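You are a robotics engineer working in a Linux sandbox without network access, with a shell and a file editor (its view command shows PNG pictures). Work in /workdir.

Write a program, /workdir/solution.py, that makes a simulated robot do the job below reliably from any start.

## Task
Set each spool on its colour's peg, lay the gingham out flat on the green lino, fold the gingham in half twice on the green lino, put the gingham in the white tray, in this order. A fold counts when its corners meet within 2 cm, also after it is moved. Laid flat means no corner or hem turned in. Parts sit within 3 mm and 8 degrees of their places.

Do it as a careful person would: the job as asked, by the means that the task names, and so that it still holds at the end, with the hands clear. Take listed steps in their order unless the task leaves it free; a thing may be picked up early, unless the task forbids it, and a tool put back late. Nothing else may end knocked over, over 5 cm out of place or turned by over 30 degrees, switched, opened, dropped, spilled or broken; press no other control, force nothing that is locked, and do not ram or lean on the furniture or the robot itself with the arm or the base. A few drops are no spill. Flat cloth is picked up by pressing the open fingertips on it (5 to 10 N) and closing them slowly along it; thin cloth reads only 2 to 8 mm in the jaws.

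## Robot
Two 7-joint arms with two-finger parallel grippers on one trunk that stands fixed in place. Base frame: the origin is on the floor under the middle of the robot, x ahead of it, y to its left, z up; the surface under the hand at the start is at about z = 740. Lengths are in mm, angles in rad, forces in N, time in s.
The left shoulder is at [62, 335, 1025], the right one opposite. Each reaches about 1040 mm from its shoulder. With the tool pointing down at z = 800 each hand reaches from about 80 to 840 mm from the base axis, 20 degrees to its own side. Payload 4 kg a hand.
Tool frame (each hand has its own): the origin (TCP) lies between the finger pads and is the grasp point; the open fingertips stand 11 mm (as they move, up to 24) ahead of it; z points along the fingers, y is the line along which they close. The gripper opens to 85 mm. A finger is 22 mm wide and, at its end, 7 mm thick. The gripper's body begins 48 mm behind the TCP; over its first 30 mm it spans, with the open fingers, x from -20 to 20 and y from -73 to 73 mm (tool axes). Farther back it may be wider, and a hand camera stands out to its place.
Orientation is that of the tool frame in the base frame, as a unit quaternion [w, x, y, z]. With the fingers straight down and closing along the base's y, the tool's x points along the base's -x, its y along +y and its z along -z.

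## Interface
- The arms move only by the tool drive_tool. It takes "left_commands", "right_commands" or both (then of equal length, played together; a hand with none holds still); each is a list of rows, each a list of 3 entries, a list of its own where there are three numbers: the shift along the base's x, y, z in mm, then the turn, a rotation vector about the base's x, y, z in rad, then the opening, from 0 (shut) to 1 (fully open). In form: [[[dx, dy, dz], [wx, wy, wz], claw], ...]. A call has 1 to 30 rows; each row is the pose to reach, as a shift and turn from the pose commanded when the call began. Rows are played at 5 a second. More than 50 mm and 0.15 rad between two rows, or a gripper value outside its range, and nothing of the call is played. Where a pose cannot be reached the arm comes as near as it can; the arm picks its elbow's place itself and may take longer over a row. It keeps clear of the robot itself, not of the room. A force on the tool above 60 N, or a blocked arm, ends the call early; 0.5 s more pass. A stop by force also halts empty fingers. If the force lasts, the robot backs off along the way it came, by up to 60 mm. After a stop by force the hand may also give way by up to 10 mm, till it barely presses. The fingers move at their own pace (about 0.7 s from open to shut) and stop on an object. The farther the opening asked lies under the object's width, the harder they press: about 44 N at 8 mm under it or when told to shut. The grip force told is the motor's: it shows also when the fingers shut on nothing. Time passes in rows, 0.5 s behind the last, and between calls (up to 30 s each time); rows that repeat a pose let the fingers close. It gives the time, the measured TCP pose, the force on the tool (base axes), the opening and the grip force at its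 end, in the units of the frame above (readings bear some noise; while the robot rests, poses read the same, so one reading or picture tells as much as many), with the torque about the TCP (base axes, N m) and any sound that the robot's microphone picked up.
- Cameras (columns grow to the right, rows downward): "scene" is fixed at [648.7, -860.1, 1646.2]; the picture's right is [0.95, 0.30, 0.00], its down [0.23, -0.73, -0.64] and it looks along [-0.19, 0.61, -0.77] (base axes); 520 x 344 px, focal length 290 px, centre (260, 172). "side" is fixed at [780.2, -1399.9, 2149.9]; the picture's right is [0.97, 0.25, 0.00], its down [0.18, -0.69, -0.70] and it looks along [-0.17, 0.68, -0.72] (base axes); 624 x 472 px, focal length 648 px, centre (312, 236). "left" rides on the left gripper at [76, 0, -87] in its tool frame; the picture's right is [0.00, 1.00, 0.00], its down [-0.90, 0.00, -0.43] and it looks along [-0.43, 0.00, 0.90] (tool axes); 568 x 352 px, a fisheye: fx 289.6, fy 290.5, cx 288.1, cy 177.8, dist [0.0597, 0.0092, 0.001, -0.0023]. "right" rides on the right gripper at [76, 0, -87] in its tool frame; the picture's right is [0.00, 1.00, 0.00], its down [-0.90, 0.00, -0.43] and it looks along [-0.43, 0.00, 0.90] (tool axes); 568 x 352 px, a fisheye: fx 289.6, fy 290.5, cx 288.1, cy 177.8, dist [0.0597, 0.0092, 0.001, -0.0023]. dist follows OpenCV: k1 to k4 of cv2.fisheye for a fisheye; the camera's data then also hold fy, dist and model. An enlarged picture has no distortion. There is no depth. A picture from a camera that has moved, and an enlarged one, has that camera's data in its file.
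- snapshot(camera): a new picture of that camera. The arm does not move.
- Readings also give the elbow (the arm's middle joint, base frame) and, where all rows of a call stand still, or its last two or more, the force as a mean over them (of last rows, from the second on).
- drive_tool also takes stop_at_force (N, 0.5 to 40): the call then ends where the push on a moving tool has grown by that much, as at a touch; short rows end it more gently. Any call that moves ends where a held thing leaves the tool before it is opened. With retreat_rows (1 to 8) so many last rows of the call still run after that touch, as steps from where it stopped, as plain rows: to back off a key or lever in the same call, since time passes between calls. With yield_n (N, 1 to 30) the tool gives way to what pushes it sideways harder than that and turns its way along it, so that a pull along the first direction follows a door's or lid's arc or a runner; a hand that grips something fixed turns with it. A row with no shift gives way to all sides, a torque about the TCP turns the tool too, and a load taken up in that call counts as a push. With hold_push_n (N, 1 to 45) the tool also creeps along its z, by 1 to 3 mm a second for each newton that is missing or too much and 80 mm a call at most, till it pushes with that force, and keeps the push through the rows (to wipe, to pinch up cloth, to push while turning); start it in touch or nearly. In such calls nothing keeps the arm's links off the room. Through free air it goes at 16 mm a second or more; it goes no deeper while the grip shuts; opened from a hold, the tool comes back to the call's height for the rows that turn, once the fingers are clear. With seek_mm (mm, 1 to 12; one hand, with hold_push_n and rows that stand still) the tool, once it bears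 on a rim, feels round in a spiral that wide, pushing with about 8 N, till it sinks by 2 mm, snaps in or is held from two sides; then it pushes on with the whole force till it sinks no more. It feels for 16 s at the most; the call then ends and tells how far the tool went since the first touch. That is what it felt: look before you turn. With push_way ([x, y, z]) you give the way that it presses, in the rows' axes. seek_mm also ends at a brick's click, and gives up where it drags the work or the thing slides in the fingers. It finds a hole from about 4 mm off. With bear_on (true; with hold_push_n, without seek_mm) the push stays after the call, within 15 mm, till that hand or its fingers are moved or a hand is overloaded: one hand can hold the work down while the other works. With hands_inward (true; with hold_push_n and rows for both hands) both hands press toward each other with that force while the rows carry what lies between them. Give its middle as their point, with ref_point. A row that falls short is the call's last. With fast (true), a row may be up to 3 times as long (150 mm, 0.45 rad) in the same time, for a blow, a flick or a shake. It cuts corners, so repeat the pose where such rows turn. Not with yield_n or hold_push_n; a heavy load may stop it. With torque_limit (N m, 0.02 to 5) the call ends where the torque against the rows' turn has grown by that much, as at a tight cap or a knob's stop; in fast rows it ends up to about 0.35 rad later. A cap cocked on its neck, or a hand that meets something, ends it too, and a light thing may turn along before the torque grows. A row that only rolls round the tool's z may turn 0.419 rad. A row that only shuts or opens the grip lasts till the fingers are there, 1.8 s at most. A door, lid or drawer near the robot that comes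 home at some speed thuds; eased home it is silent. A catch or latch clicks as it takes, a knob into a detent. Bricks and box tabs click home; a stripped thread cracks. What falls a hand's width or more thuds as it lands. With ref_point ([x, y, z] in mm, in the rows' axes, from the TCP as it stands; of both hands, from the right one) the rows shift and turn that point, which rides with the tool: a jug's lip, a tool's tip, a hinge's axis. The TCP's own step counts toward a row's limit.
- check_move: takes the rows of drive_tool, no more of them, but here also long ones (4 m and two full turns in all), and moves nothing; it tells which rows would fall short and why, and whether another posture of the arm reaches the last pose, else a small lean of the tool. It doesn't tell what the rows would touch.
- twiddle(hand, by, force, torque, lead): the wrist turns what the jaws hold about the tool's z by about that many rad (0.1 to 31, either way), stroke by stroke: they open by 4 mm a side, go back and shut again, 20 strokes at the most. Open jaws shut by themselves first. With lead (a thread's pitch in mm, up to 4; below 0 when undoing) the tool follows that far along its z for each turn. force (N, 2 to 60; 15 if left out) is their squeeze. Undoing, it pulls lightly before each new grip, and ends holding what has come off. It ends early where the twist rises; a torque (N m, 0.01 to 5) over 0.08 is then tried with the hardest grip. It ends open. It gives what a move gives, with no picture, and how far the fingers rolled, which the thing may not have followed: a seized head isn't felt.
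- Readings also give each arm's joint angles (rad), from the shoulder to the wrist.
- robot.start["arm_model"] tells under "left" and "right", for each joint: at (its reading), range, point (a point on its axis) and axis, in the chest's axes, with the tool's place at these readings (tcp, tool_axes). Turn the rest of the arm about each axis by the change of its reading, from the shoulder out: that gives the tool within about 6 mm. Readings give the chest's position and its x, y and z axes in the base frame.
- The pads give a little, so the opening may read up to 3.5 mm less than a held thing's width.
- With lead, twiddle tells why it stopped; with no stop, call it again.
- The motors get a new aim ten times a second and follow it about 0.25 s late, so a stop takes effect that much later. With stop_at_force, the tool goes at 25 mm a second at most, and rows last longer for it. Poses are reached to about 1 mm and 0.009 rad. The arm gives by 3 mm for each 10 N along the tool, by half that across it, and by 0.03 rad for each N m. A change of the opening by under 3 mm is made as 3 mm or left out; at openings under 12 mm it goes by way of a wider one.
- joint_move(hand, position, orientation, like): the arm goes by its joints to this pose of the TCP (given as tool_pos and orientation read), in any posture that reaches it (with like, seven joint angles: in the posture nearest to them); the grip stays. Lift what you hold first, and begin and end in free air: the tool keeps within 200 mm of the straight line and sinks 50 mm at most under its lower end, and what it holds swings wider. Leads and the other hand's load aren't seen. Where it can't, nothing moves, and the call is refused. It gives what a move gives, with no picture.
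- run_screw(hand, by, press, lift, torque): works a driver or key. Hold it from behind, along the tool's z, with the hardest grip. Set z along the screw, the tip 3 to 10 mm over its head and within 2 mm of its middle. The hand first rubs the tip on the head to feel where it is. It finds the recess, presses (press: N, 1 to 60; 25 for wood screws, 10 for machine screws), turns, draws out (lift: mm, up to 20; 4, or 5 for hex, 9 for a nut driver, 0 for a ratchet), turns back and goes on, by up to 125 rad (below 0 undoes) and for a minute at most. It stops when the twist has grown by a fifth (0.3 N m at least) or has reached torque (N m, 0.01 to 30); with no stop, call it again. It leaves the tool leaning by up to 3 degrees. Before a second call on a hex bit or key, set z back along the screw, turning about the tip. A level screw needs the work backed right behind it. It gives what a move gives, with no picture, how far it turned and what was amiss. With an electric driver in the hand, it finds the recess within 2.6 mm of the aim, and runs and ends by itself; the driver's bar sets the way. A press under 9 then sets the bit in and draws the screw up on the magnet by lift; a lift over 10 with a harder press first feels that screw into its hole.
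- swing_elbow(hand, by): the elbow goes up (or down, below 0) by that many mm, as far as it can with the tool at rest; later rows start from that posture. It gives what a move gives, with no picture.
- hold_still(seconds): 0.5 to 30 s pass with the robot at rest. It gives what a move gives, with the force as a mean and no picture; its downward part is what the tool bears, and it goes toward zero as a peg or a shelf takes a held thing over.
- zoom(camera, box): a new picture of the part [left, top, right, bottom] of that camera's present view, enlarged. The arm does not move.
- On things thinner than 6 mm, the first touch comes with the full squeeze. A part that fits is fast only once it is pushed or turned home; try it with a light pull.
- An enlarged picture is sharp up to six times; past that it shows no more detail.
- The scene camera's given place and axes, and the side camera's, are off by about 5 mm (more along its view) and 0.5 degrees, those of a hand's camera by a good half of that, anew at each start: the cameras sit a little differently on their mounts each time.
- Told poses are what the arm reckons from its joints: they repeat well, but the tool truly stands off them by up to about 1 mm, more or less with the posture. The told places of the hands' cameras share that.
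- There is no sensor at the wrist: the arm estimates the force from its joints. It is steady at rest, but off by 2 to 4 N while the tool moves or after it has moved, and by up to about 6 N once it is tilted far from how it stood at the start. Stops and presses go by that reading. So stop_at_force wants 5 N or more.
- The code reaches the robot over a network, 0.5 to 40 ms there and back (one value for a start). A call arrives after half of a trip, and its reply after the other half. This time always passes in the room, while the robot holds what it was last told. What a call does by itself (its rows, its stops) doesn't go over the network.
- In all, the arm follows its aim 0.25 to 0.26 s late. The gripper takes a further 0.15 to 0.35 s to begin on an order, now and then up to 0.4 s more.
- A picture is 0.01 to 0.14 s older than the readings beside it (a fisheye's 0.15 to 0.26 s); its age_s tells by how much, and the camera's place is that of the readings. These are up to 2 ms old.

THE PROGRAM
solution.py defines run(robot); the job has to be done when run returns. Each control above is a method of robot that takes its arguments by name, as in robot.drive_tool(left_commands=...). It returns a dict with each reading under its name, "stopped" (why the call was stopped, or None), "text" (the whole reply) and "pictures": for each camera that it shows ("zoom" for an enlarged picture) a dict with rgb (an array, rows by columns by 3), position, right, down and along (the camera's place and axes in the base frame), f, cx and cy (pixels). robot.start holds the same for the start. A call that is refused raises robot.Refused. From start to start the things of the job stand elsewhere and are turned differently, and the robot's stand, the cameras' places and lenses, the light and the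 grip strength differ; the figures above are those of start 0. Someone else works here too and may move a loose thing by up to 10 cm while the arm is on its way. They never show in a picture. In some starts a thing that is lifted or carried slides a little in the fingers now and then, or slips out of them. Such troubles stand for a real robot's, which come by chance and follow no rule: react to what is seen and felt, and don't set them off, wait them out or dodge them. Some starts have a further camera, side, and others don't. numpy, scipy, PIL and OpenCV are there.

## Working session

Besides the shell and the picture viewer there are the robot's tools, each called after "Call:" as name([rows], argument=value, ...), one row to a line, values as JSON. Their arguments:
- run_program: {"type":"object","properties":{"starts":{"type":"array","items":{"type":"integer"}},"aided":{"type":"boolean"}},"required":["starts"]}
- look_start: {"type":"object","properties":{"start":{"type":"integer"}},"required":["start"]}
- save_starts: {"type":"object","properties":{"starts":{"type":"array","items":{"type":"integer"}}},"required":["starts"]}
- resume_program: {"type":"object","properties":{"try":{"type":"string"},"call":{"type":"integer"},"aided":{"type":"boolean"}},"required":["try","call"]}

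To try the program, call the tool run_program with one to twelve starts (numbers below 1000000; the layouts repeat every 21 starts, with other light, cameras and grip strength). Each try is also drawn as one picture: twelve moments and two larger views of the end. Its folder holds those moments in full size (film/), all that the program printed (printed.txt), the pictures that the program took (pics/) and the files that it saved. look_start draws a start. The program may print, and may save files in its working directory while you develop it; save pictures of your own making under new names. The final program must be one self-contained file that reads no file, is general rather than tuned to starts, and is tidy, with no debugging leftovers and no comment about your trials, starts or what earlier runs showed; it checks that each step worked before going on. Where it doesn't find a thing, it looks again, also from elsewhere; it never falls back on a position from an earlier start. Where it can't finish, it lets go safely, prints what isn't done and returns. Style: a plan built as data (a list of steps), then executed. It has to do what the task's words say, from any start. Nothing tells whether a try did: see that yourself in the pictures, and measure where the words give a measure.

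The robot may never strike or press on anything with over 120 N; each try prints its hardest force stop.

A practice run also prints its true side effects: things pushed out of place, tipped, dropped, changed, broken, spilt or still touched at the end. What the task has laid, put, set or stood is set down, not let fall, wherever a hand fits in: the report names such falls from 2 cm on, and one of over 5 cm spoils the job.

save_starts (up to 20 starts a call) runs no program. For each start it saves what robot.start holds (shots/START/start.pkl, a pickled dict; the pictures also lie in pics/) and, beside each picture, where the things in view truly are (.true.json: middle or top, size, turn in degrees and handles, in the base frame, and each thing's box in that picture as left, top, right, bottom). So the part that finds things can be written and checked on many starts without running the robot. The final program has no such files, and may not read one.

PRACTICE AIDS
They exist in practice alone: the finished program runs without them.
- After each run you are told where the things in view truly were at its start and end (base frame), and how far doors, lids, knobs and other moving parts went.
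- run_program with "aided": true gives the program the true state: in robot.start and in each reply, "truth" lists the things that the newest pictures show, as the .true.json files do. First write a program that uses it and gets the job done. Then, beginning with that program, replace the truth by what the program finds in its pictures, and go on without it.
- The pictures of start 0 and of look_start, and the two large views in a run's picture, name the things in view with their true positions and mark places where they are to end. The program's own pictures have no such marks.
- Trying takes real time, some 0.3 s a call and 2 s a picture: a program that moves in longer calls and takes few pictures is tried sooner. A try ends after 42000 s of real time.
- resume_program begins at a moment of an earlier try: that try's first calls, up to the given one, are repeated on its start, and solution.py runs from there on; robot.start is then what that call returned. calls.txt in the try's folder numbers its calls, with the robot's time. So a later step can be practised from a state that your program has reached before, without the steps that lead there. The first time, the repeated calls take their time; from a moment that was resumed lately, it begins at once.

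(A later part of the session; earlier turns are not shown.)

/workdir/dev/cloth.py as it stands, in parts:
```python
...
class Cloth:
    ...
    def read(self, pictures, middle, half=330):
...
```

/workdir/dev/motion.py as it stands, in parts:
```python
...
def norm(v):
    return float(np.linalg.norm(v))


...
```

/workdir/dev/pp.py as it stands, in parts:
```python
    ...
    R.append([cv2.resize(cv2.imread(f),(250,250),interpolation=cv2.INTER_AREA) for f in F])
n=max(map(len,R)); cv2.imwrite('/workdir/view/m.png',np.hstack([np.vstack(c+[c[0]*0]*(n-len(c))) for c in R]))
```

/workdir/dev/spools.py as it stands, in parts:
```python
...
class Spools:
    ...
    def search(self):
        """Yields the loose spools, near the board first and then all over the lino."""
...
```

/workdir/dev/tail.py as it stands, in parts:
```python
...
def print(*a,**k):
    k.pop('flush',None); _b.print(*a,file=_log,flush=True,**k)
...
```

```bash
cd /workdir; python3 dev/sum.py 105; python3 dev/fine.py 105
```

```text
105_start136 L10 |make@266 |lay@320 s8/13 heap tr tr ^ NOK242 <242:gingham: a pose is out of reach> NOK244 tr s46/118 tr ^ ^ s89/18 ^ s104/6 |fold@622 F(d1,-1 b-5,6 f9)=7 |fold@658 F(d41,20 b-2,40 f38)=182 <393:could not fold it in half again: the corners do not meet> |lay@754 s30/40 tr ^ s59/23 ^ s100/11 ^ s104/4 |fold@908 F(d-0,-3 b-1,5 f8)=8 |fold@943 NOK527 F(d-0,30 b-4,16 f31)=53 <544:could not fold it in half again: the corners do not meet> |lay@1034 s28/30 tr ^ s55/18 NOK594 <594:gingham: stopped in row 14 (right hand): the held thing left> tr s39/134 tr ^ ^ s78/11 ^ NOK668 <668:gingham: stopped in row 23 (right hand): the held thing left> tr s42/158 tr ^ <713:ABORT> t1399
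105_start137 L11 |make@308 |lay@360 s27/39 heap tr tr ^ ^ s68/17 ^ s82/18 ^ s91/12 NOK352 ^ s40/20 tr ^ s69/20 tr ^ s96/19 <438:gingham: the fingers missed the cloth> s94/30 NOK464 ^ <465:gingham: the cloth is not in the fingers> tr s35/51 tr ^ ^ ^ s80/8 ^ <552:gingham: the cloth is not in the fingers> tr s34/47 tr ^ ^ s90/13 ^ s103/6 |fold@1266 F(d3,4 b-4,8 f9)=11 |fold@1300 F(d-2,95 b-3,58 f95)=135 <702:could not fold it in half again: the corners do not meet> |lay@1385 s31/95 <715:ABORT> t1399
105_start138 L12 |make@230 |lay@283 s28/39 tr ^ ^ s57/16 tr ^ ^ s40/73 <291:gingham: the fingers missed the cloth> s39/68 tr ^ ^ s63/18 tr ^ ^ s65/26 ^ s101/24 ^ s102/14 ^ s102/13 ^ s102/13 ^ s99/13 ^ s103/9 tr ^ ^ s84/14 ^ s102/16 ^ s96/13 ^ s102/17 ^ s101/10 ^ s102/17 ^ s100/10 tr NOK731 ^ <732:gingham: the cloth is not in the fingers> <732:ABORT> t1390
105_start139 L13 <30:spools: the fingers met something> |make@308 |lay@332 s33/42 tr ^ ^ s41/34 tr ^ s94/10 ^ s102/7 ^ s105/4 |fold@620 F(d7,-1 b-1,14 f13)=21 |fold@652 F(d-0,17 b-1,8 f18)=69 <395:could not fold it in half again: the corners do not meet> |lay@720 s29/25 tr ^ s40/45 ^ s41/74 tr ^ ^ ^ s88/30 ^ s104/5 |fold@1018 F(d10,-2 b-3,17 f15)=34 |fold@1050 F(d60,-3 b72,83 f70)=64 <608:could not fold it in half again: the corners do not meet> |lay@1141 s37/70 tr ^ s94/50 ^ s100/8 |fold@1259 F(d4,12 b9,16 f6)=26 |fold@1289 F(d-6,12 b-2,7 f12)=33 |put@1347 F(d-1,12 b-1,12 f12)=33 T470 F(d9,46 b-2,26 f18)=31 <748:could not put the gingham in the tray: the corners do not me> |lay@1395 <752:ABORT> t1395
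105_start140 L14 NOK96 <96:spools: stopped in row 6 (left hand): the held thing left th> <145:spools: the fingers missed the spool> |make@336 |lay@361 s30/32 tr ^ ^ ^ s75/20 ^ s104/5 |fold@550 F(d4,-1 b-2,4 f7)=7 |fold@585 F(d72,20 b-6,45 f74)=128 <372:could not fold it in half again: the corners do not meet> |lay@652 s32/79 tr ^ ^ s90/17 ^ s104/6 |fold@801 F(d3,-3 b-1,3 f5)=10 |fold@837 F(d-2,26 b-4,54 f31)=132 <516:could not fold it in half again: the corners do not meet> |lay@927 s31/39 tr ^ s56/21 ^ s103/4 |fold@1042 F(d3,4 b-4,5 f9)=27 |fold@1077 F(d14,49 b2,82 f37)=181 <623:could not fold it in half again: the corners do not meet> |lay@1142 s35/37 tr <653:gingham: the fingers missed the cloth> tr s37/60 heap tr <681:gingham: no second corner is free> tr s28/27 heap tr tr ^ s88/18 <742:ABORT> t1395
105_start141 L15 |make@186 |lay@210 s29/55 heap tr tr ^ ^ s76/5 ^ s96/8 ^ s100/7 ^ s104/3 |fold@484 F(d-8,5 b2,11 f8)=12 |fold@517 F(d60,2 b141,38 f110)=117 <325:could not fold it in half again: the corners do not meet> |lay@581 s37/112 tr ^ ^ s84/39 ^ <391:gingham: the cloth is not in the fingers> tr s40/37 tr ^ s54/20 tr ^ ^ s52/18 tr NOK505 <505:gingham: the fingers missed the cloth> tr s46/63 heap tr tr NOK557 ^ <559:gingham: the cloth is not in the fingers> tr s41/32 heap tr <579:gingham: the gingham is not in sight> tr s22/27 tr ^ s32/27 heap tr <636:gingham: no second corner is free> tr s26/41 heap tr tr <678:ABORT> t1398
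105_start142 L16 |make@311 |lay@336 s28/55 heap tr tr ^ ^ s85/10 ^ s101/9 ^ s92/6 ^ s98/10 ^ s95/6 ^ s98/11 ^ s104/11 ^ s104/12 ^ s101/3 |fold@802 F(d4,1 b-4,18 f8)=25 |fold@837 F(d10,12 b-2,28 f22)=35 <495:could not fold it in half again: the corners do not meet> |lay@901 s29/22 tr ^ s38/42 tr ^ ^ s34/105 ^ s83/42 ^ s94/26 ^ s98/4 ^ s102/17 ^ s99/3 ^ s103/17 ^ s104/17 ^ s103/17 <764:ABORT> t1398
105_start143 L17 |make@287 |lay@336 s27/44 heap tr tr ^ <268:gingham: the fingers missed the cloth> tr s46/52 heap tr <301:gingham: no second corner is free> tr s26/15 heap tr tr ^ ^ s66/15 ^ s74/17 ^ s76/19 ^ s72/20 ^ s78/18 ^ s88/12 ^ s102/3 |fold@947 F(d4,2 b-6,14 f15)=20 |fold@980 F(d11,4 b-0,6 f14)=19 |put@1046 F(d9,5 b2,10 f11)=19 T428 NOK572 F(d12,4 b1,9 f11)=20 T428 NOK585 F(d12,4 b2,9 f11)=19 T428 F(d12,3 b2,9 f11)=19 T428 NOK611 F(d11,4 b1,9 f12)=19 T427 <624:could not put the gingham in the tray: the gingham is not in> |lay@1164 s27/12 tr ^ s37/37 tr ^ ^ s90/19 ^ s101/27 <744:ABORT> t1398
105_start144 L18 |make@213 |lay@237 s26/46 heap tr tr ^ ^ s88/7 ^ s103/7 |fold@430 NOK256 F(d0,-0 b-2,6 f8)=6 |fold@464 F(d8,10 b-2,6 f11)=30 |put@514 F(d6,9 b4,12 f10)=30 T447 F(d5,12 b4,12 f10)=22 T-14 |take@558 <322:the job is done> t558
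105_start145 L19 |make@192 |lay@217 s26/47 heap tr tr ^ ^ s70/17 ^ s94/11 ^ s104/3 |fold@456 NOK272 <272:could not fold the gingham in half: a pose is out of reach> NOK274 NOK277 NOK278 |lay@497 s53/9 tr ^ s60/12 NOK328 ^ <329:gingham: the cloth is not in the fingers> tr s42/83 tr ^ ^ s86/31 <398:gingham: the fingers missed the cloth> s85/32 ^ NOK425 <425:gingham: stopped in row 6 (right hand): the held thing left > tr s44/29 tr ^ ^ s72/24 <494:gingham: the fingers missed the cloth> s76/30 tr ^ s41/42 heap tr tr ^ s60/13 <597:gingham: the fingers missed the cloth> s62/12 tr ^ s87/16 ^ s103/29 ^ s103/30 ^ s103/30 <712:ABORT> t1400
105_start146 L20 <69:spools: the fingers missed the spool> |make@361 |lay@413 s27/54 heap tr tr ^ ^ s67/55 ^ s76/10 ^ s101/8 |fold@659 F(d-2,1 b8,17 f7)=6 |fold@691 F(d7,9 b5,10 f15)=30 <438:could not fold it in half again: the corners do not meet> |lay@788 s28/14 tr <461:gingham: no second corner is free> tr s25/33 tr <486:gingham: the cloth is not in the fingers> s23/48 tr ^ s94/19 <537:gingham: the fingers missed the cloth> s99/26 ^ s100/16 ^ s104/13 ^ s104/13 ^ s97/31 ^ s105/6 |fold@1218 F(d1,0 b-1,6 f8)=22 |fold@1250 F(d4,5 b2,3 f6)=22 |put@1305 F(d6,2 b3,4 f5)=22 T435 F(d6,4 b1,5 f7)=15 T-13 |take@1352 <732:the job is done> t1352
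105_start147 L0 <129:could not set each spool on its peg: the pegs are not in sig> |make@237 |lay@290 s27/32 heap tr tr ^ ^ ^ ^ s42/87 tr ^ s11/16 heap tr tr ^ ^ s12/14 heap tr tr ^ s67/104 ^ s83/142 ^ s76/153 ^ s57/12 tr ^ ^ s70/144 ^ s81/143 ^ s84/98 ^ s85/98 ^ s84/79 ^ s57/6 tr ^ ^ s49/56 tr <717:ABORT> t1398
136 (304@584:89) v1<104/6! (433@829:59) v0<100/11 v1>104/4! (683@1325:42)
137 (294@525:68) v1<82/18 v2>91/12 v0<40/20 (614@1222:90) v2<103/6! (711@1391:31)
138 (398@768:65) v0<101/24 v1>102/14 v2>102/13 v0>102/13 v1>99/13 v2<103/9 (576@1117:84) v1<102/16 v2>96/13 v0<102/17 v1>101/10 v2<102/17 v0>100/10
139 (298@543:94) v1<102/7 v2>105/4! (435@797:40) v1<41/74 (520@984:88) v0<104/5! (648@1221:94) v2<100/8!
140 (305@512:75) v1<104/5! (427@763:90) v0<104/6! (556@1004:56) v2<103/4! (737@1389:88)
141 (215@373:76) v2<96/8 v0>100/7 v1<104/3! (650@1328:26)
142 (275@498:85) v0<101/9 v1>92/6 v2<98/10 v0>95/6 v1<98/11 v2>104/11 v0<104/12 v1>101/3! (581@1082:34) v1<83/42 v2<94/26 v0>98/4 v1<102/17 v2>99/3 v0<103/17 v1<104/17 v2<103/17
143 (372@726:66) v0>74/17 v1>76/19 v2>72/20 v0>78/18 v1<88/12 v2>102/3! (713@1341:90) v2<101/27
144 (230@393:88) v2<103/7!
145 (215@379:70) v0<94/11 v1>104/3! (643@1288:87) v1<103/29 v2<103/30 v0<103/30
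146 (328@577:67) v1>76/10 v2<101/8! (552@1022:99) v1<100/16 v2>104/13 v0>104/13 v1<97/31 v2>105/6!
147 (432@841:67) v2<83/142 v0<76/153 v1<57/12 (544@1054:70) v0<81/143 v1<84/98 v2<85/98 v0<84/79 v1<57/6 (705@1362:49)
var 0 from open 0 / 10 from rough 2 / 12
var 1 from open 4 / 14 from rough 2 / 13
var 2 from open 3 / 12 from rough 5 / 13
```

```bash
cd /workdir
python3 - <<'E'
import re,glob
for d in sorted(glob.glob('runs/105_start*')):
    on=False
    for l in open(d+'/log.txt'):
        if '== fold it' in l: on=True; print(d[-3:],l.split(']')[0][1:],end=': '); continue
        if on:
            if 'pinched' in l: print('P',re.findall(r'w(\d\S*)',l),end=' ')
            elif 'under' in l: print('u%.2f'%min(map(float,l.split()[1:])),end=' ')
            elif ' hang' in l: print('| hang',re.findall(r'([lr]\[.*?\]) w(\d\S*)',l),[int(x) for x in re.findall(r'\d+, (\d+)\]',l.split('[[')[1])],end=' ')
            elif 'FOLD' in l: print('->',re.search(r'miss (\[.*?\])',l)[1]); on=False
            elif 'could not' in l: print(l); on=False
E
```

```text
136 343 t658: P ['4.4'] u-0.11 P ['2.4', '4.4'] u0.05 P ['2.4', '4.4'] u0.10 P ['2.4', '4.4'] u0.04 | hang [('l[234, 186, 967]', '2.4'), ('r[234, 16, 967]', '4.4')] [742, 741, 784, 782] -> [19, 66, 108, 121, 166, 182]
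136 494 t943: P ['3.6'] u-0.12 P ['2.0', '3.6'] u0.13 P ['2.4', '3.6'] u0.16 P ['3.6', '3.6'] u-0.18 | hang [('l[234, 185, 968]', '3.6'), ('r[234, 16, 968]', '3.6')] [762, 794, 800, 804] -> [6, 22, 23, 40, 45, 53]
137 653 t1300: P ['2.7'] u-0.11 P ['2.7', '2.3'] u0.26 P ['2.7', '3.6'] u0.12 P ['2.7', '10.1'] u-0.00 | hang [('l[743, 40, 966]', '2.7'), ('r[744, -134, 966]', '10.1')] [741, 741, 778, 799] -> [15, 75, 119, 120, 129, 135]
139 359 t652: P ['3.6'] u-0.16 P ['3.6', '0.0'] P ['3.6', '3.2'] u-0.18 | hang [('l[671, 87, 969]', '3.6'), ('r[671, -82, 969]', '3.2')] [773, 811, 784, 786] -> [5, 26, 27, 43, 45, 69]
139 559 t1050: P ['2.5'] u0.06 P ['2.5'] u0.11 P ['2.5'] u0.03 P ['2.5', '1.4'] u-0.15 | hang [('l[671, 90, 968]', '2.5'), ('r[671, -85, 969]', '1.4')] [803, 771, 741, 741] -> [62, 64, 128, 148, 173, 205]
139 687 t1289: P ['2.2'] u0.09 P ['3.2'] u-0.18 P ['3.2', '1.4'] u-0.17 | hang [('l[672, 85, 976]', '3.2'), ('r[672, -79, 977]', '1.4')] [784, 777, 779, 783] -> [14, 21, 25, 25, 28, 33]
140 344 t585: P ['2.0'] u-0.09 P ['2.3', '2.0'] u-0.08 | hang [('l[620, 181, 975]', '2.3'), ('r[618, 20, 977]', '2.0')] [741, 780, 777, 741] -> [14, 95, 118, 119, 120, 128]
140 466 t837: P ['3.3'] u-0.09 P ['2.3', '3.3'] u0.06 P ['2.0', '3.3'] u0.28 P ['2.6', '3.3'] u-0.13 | hang [('l[619, 180, 976]', '2.6'), ('r[619, 19, 976]', '3.3')] [741, 790, 780, 741] -> [8, 40, 96, 102, 125, 132]
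140 595 t1077: P ['2.0'] u-0.12 P ['2.3', '2.0'] u-0.17 | hang [('l[619, 182, 975]', '2.3'), ('r[618, 19, 975]', '2.0')] [741, 779, 777, 741] -> [15, 78, 98, 104, 176, 181]
141 298 t517: P ['1.6'] u-0.16 P ['1.6', '2.0'] u-0.22 | hang [('l[715, 136, 968]', '1.6'), ('r[714, -31, 969]', '2.0')] [777, 778, 746, 741] -> [6, 117, 173, 178, 213, 214]
142 468 t837: P ['5.0'] u-0.16 P ['5.0', '4.0'] u-0.17 | hang [('l[713, 181, 972]', '5.0'), ('r[711, 18, 972]', '4.0')] [773, 784, 785, 787] -> [7, 17, 20, 23, 28, 35]
143 522 t980: P ['5.2'] u-0.25 P ['5.2', '2.1'] u0.17 P ['5.2', '3.1'] u-0.10 | hang [('l[220, 38, 967]', '5.2'), ('r[220, -127, 967]', '3.1')] [783, 777, 794, 786] -> [8, 9, 15, 16, 18, 19]
144 269 t464: P ['4.4'] u-0.14 P ['4.4', '2.4'] u-0.09 | hang [('l[722, 78, 976]', '4.4'), ('r[722, -80, 976]', '2.4')] [788, 783, 776, 789] -> [10, 11, 15, 18, 23, 30]
146 389 t691: P ['4.5'] u-0.20 P ['3.3', '2.7'] u0.17 P ['3.3', '3.6'] u0.21 P ['3.3', '7.5'] u0.02 | hang [('l[769, 137, 976]', '3.3'), ('r[768, -27, 975]', '3.6')] [791, 777, 778, 791] -> [8, 8, 10, 22, 28, 30]
146 679 t1250: P ['4.5'] u-0.18 P ['4.5', '5.1'] u-0.07 | hang [('l[768, 138, 976]', '4.5'), ('r[768, -27, 976]', '4.8')] [775, 796, 784, 778] -> [3, 7, 8, 20, 20, 22]
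```

```bash
cd /workdir && python3 - <<'E'
import re,glob,cv2,numpy as np
T=[]
for d in sorted(glob.glob('runs/105_start*')):
    L=open(d+'/log.txt').read().split('\n')
    s=[int(l[1:].split()[0]) for l in L if '== fold it' in l]
    if not s: continue
    a=s[0]; P=[f for f in sorted(glob.glob(d+'/p[0-9]*.jpg')) if a<int(f[-7:-4])<a+45 and cv2.imread(f).shape[1]>400][:1]
    V=[f for f in sorted(glob.glob(d+'/v[0-9]*.jpg')) if int(f[-7:-4])>=a][:2]
    p=cv2.imread(P[0]); v0=cv2.imread(V[0])[110:-110,110:-110]; v1=cv2.imread(V[1])[150:-150,150:-150]
    col=[cv2.resize(t,(210,210),interpolation=cv2.INTER_AREA) for t in (v0,p[:,:330],p[:,330:],v1)]
    cv2.putText(col[0],d[-3:],(2,16),0,.6,(0,0,255),2); T.append(np.vstack(col))
cv2.imwrite('view/m.png',np.hstack(T))
E
```

```text
(no output)
```

View /workdir/view/m.png

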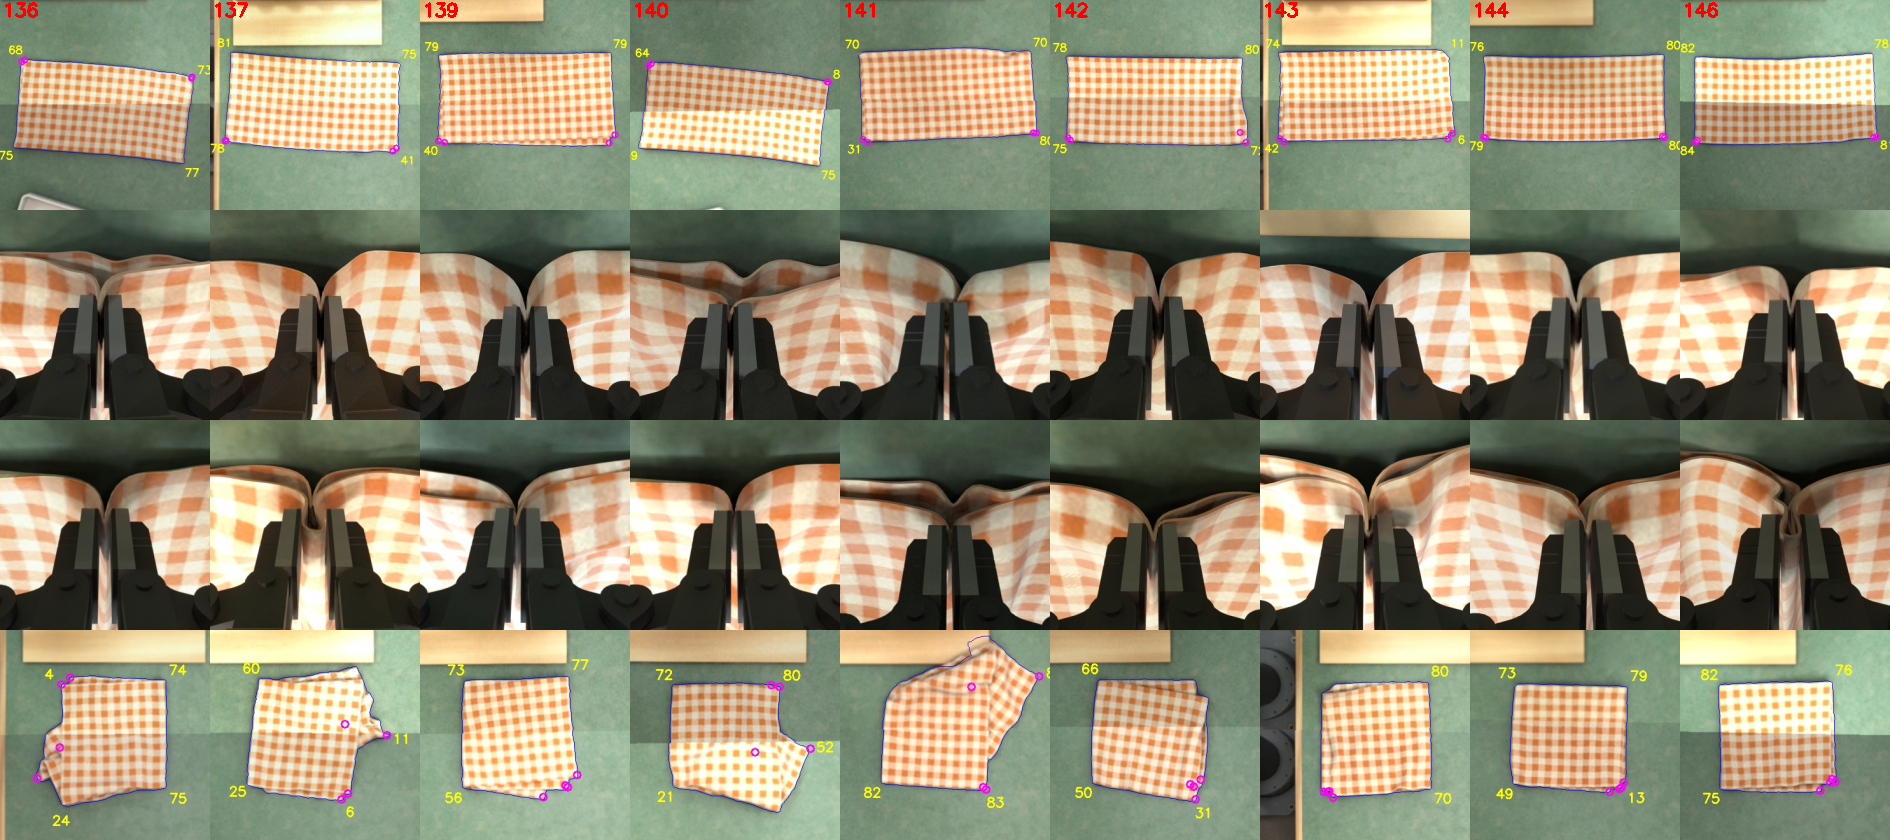

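```bash
cd /workdir && python3 - <<'E'
import re,glob,cv2,numpy as np
T=[]
for d in sorted(glob.glob('runs/105_start*')):
    L=open(d+'/log.txt').read().split('\n'); on=False
    for i,l in enumerate(L):
        if '== fold the' in l: on=True; a=int(l[1:].split()[0]); flat=[x for x in L[:i] if ' see ' in x][-1]; zs=[x for x in L[:i] if 'smoothed' in x][-1]
        if on and 'pinched' in l: w=re.findall(r'w(\d\S*)',l)
        if on and ' hang' in l: hz=[int(x) for x in re.findall(r'\d+, (\d+)\]',l.split('[[')[1])]
        if on and 'FOLD' in l:
            on=False; C=np.array(eval('[['+l.split('[[')[1].split(']]')[0]+']]')); D=np.linalg.norm(C[:,None]-C[None],axis=-1)+np.eye(4)*999
            z0=[int(x)-740 for x in re.findall(r'\d+, (\d+)\]',zs.split('[[')[1])]
            P=sorted({tuple(sorted((k,int(D[k].argmin())))) for k in range(4)})
            print(d[-3:],a,'flat z',z0,'w',w,'hang',hz,[(p,(C[p[0]]-C[p[1]]).tolist()) for p in P])
            n=int(l[1:].split()[0]); v=cv2.imread(f'{d}/v{n:03d}.jpg')[200:-200,110:-110]; cv2.putText(v,f'{d[-3:]}/{a}',(2,16),0,.6,(0,0,255),2); T.append(cv2.resize(v,(352,208),interpolation=cv2.INTER_AREA))
        if 'could not' in l: on=False
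T+=[T[0]*0]*(-len(T)%5); cv2.imwrite('view/m.png',np.vstack([np.hstack(T[i:i+5]) for i in range(0,len(T),5)]))
E
```

```text
136 326 flat z [1, 1, 1, 1] w ['2.4', '2.4'] hang [775, 777, 784, 777] [((0, 3), [-6, -4, -2]), ((1, 2), [-1, -2, -1])]
136 477 flat z [1, 4, 3, 2] w ['2.8', '2.4'] hang [777, 777, 777, 777] [((0, 3), [4, -5, -4]), ((1, 2), [2, -3, -3])]
137 636 flat z [1, 1, 1, 11] w ['2.3', '2.3'] hang [780, 776, 777, 779] [((0, 3), [7, 6, -6]), ((1, 2), [2, 1, -1])]
139 342 flat z [1, 1, 1, 2] w ['2.5', '2.9'] hang [796, 781, 779, 778] [((0, 3), [12, 17, 1]), ((1, 2), [13, -3, 3])]
139 542 flat z [2, 1, 2, 1] w ['2.5', '2.5'] hang [778, 801, 771, 779] [((0, 3), [15, -7, 3]), ((1, 2), [15, 31, 0])]
139 670 flat z [3, 1, 2, 1] w ['2.5', '2.5'] hang [799, 777, 762, 792] [((0, 1), [-8, 12, 2]), ((2, 3), [3, -26, -3])]
140 327 flat z [1, 1, 1, 1] w ['2.3', '2.3'] hang [779, 780, 788, 783] [((0, 1), [-6, -4, 0]), ((2, 3), [2, 0, 1])]
140 449 flat z [11, 4, 1, 1] w ['2.6', '2.6'] hang [783, 785, 779, 779] [((0, 1), [7, -3, -6]), ((2, 3), [0, 5, 2])]
140 578 flat z [1, 1, 1, 1] w ['2.3', '2.6'] hang [777, 777, 781, 780] [((0, 1), [1, -5, 0]), ((2, 3), [-5, 26, -2])]
141 281 flat z [1, 2, 1, 8] w ['2.8', '2.8'] hang [794, 777, 777, 777] [((0, 3), [6, 0, 1]), ((1, 2), [10, -6, 3])]
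142 451 flat z [8, 6, 1, 12] w ['3.3', '2.0'] hang [781, 781, 788, 801] [((0, 1), [-5, 5, -10]), ((2, 3), [12, -21, 7])]
143 505 flat z [9, 1, 1, 10] w ['2.9', '2.9'] hang [775, 773, 777, 797] [((0, 3), [-10, -12, -12]), ((1, 2), [-9, 7, -2])]
144 252 flat z [3, 1, 1, 1] w ['2.8', '2.8'] hang [783, 781, 775, 779] [((0, 1), [4, -3, 4]), ((2, 3), [-4, 1, -3])]
146 372 flat z [1, 1, 1, 2] w ['2.4', '2.4'] hang [781, 780, 788, 789] [((0, 1), [-4, -4, 1]), ((2, 3), [6, 2, 0])]
146 662 flat z [2, 15, 3, 1] w ['2.4', '2.4'] hang [779, 785, 791, 785] [((0, 1), [-15, 0, -16]), ((2, 3), [4, -5, 1])]
```

View /workdir/view/m.png

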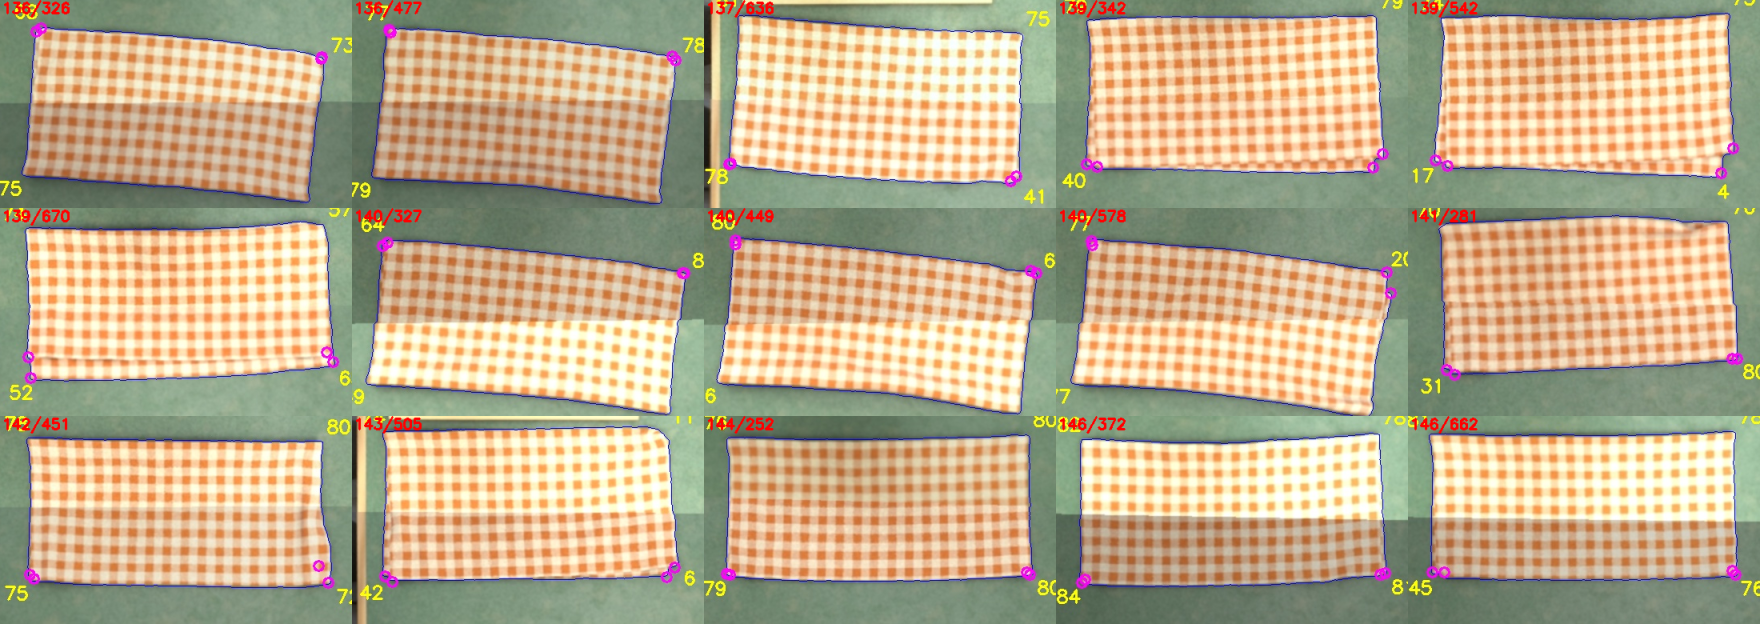

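```bash
cd /workdir && python3 - <<'E'
import re,glob,cv2,numpy as np
np.set_printoptions(precision=1,suppress=True)
def cs(l): return np.array(eval('[['+l.split('[[')[1].split(']]')[0]+']]'),float)
for d in sorted(glob.glob('runs/105_start*')):
    L=open(d+'/log.txt').read().split('\n'); on=False
    for i,l in enumerate(L):
        if '== fold the' in l: on=True; a=int(l[1:].split()[0]); C=cs([x for x in L[:i] if 'smoothed' in x][-1]); sh=[x for x in L[:i] if x.startswith('  sheet')][-1]
        if on and 'pinched' in l:
            on=False; out=[]
            for h,p in re.findall(r'([lr])(\[.*?\]) w',l):
                p=np.array(eval(p),float); k=np.argsort(np.linalg.norm(C-p,axis=1))[:2]; A,B=C[k][np.argsort(C[k][:,1])]; u=(B-A)[:2]/np.linalg.norm((B-A)[:2])
                out.append(f"{h} x{p[0]:.0f} off {(p-(A+B)/2)[:2]@u:+.1f} len {np.linalg.norm(B-A):.0f} z{A[2]-740:.0f},{B[2]-740:.0f}")
            print(d[-3:],a,' | '.join(out),sh[7:])
E
```

```text
136 326 l x351 off +1.9 len 374 z1,1 | r x687 off +1.6 len 367 z1,1  [360.8 373.5 355.3 377.5] 5.8 1.036
136 477 l x328 off +2.5 len 375 z4,3 | r x666 off +0.0 len 372 z1,2  [360.9 374.5 357.  378.4] 4.0 1.042
137 636 l x677 off +0.3 len 361 z11,1 | r x349 off -2.0 len 372 z1,1  [360.7 369.7 351.2 378.4] 5.6 1.026
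139 342 l x668 off -3.0 len 376 z1,2 | r x333 off -2.0 len 372 z1,1  [360.2 385.3 355.6 373.8] 3.6 1.047
139 542 l x683 off -6.0 len 370 z1,2 | r x351 off -1.9 len 376 z2,1  [357.4 381.2 356.3 377.4] 4.8 1.044
139 670 l x688 off -4.6 len 355 z3,1 | r x348 off -6.8 len 353 z1,2  [375.2 365.5 354.3 349.5] 7.5 1.003
140 327 l x349 off +1.6 len 353 z1,1 | r x704 off +1.8 len 350 z1,1  [381.1 356.3 371.3 362.9] 5.0 1.042
140 449 l x353 off +0.5 len 357 z1,1 | r x707 off -0.5 len 349 z11,4  [376.8 351.4 376.7 364.2] 5.8 1.039
140 578 l x354 off +1.0 len 356 z1,1 | r x708 off +1.0 len 352 z1,1  [377.2 354.3 373.6 360.6] 3.7 1.035
141 281 l x684 off +0.1 len 372 z1,8 | r x349 off +0.4 len 377 z2,1  [356.7 376.4 356.  378.3] 3.2 1.038
142 451 l x661 off +5.2 len 337 z1,12 | r x319 off -3.7 len 357 z6,8  [363.2 362.5 362.1 360.3] 2.9 1.015
143 505 l x667 off -0.5 len 363 z10,9 | r x336 off +1.1 len 376 z1,1  [357.9 364.3 354.3 377.8] 3.1 1.02
144 252 l x704 off +1.1 len 352 z3,1 | r x353 off -3.5 len 353 z1,1  [374.8 354.4 375.7 354.1] 7.2 1.026
145 259 l x334 off +1.5 len 373 z1,3 | r x669 off +1.5 len 371 z1,1  [357.6 378.9 354.7 378. ] 3.4 1.04
146 372 l x684 off -2.2 len 351 z2,1 | r x342 off +0.6 len 350 z1,1  [376.5 358.3 355.3 362.1] 7.9 1.012
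146 662 l x669 off -1.1 len 356 z3,1 | r x313 off -3.6 len 351 z15,2  [376.2 360.9 377.  359. ] 6.3 1.046
```

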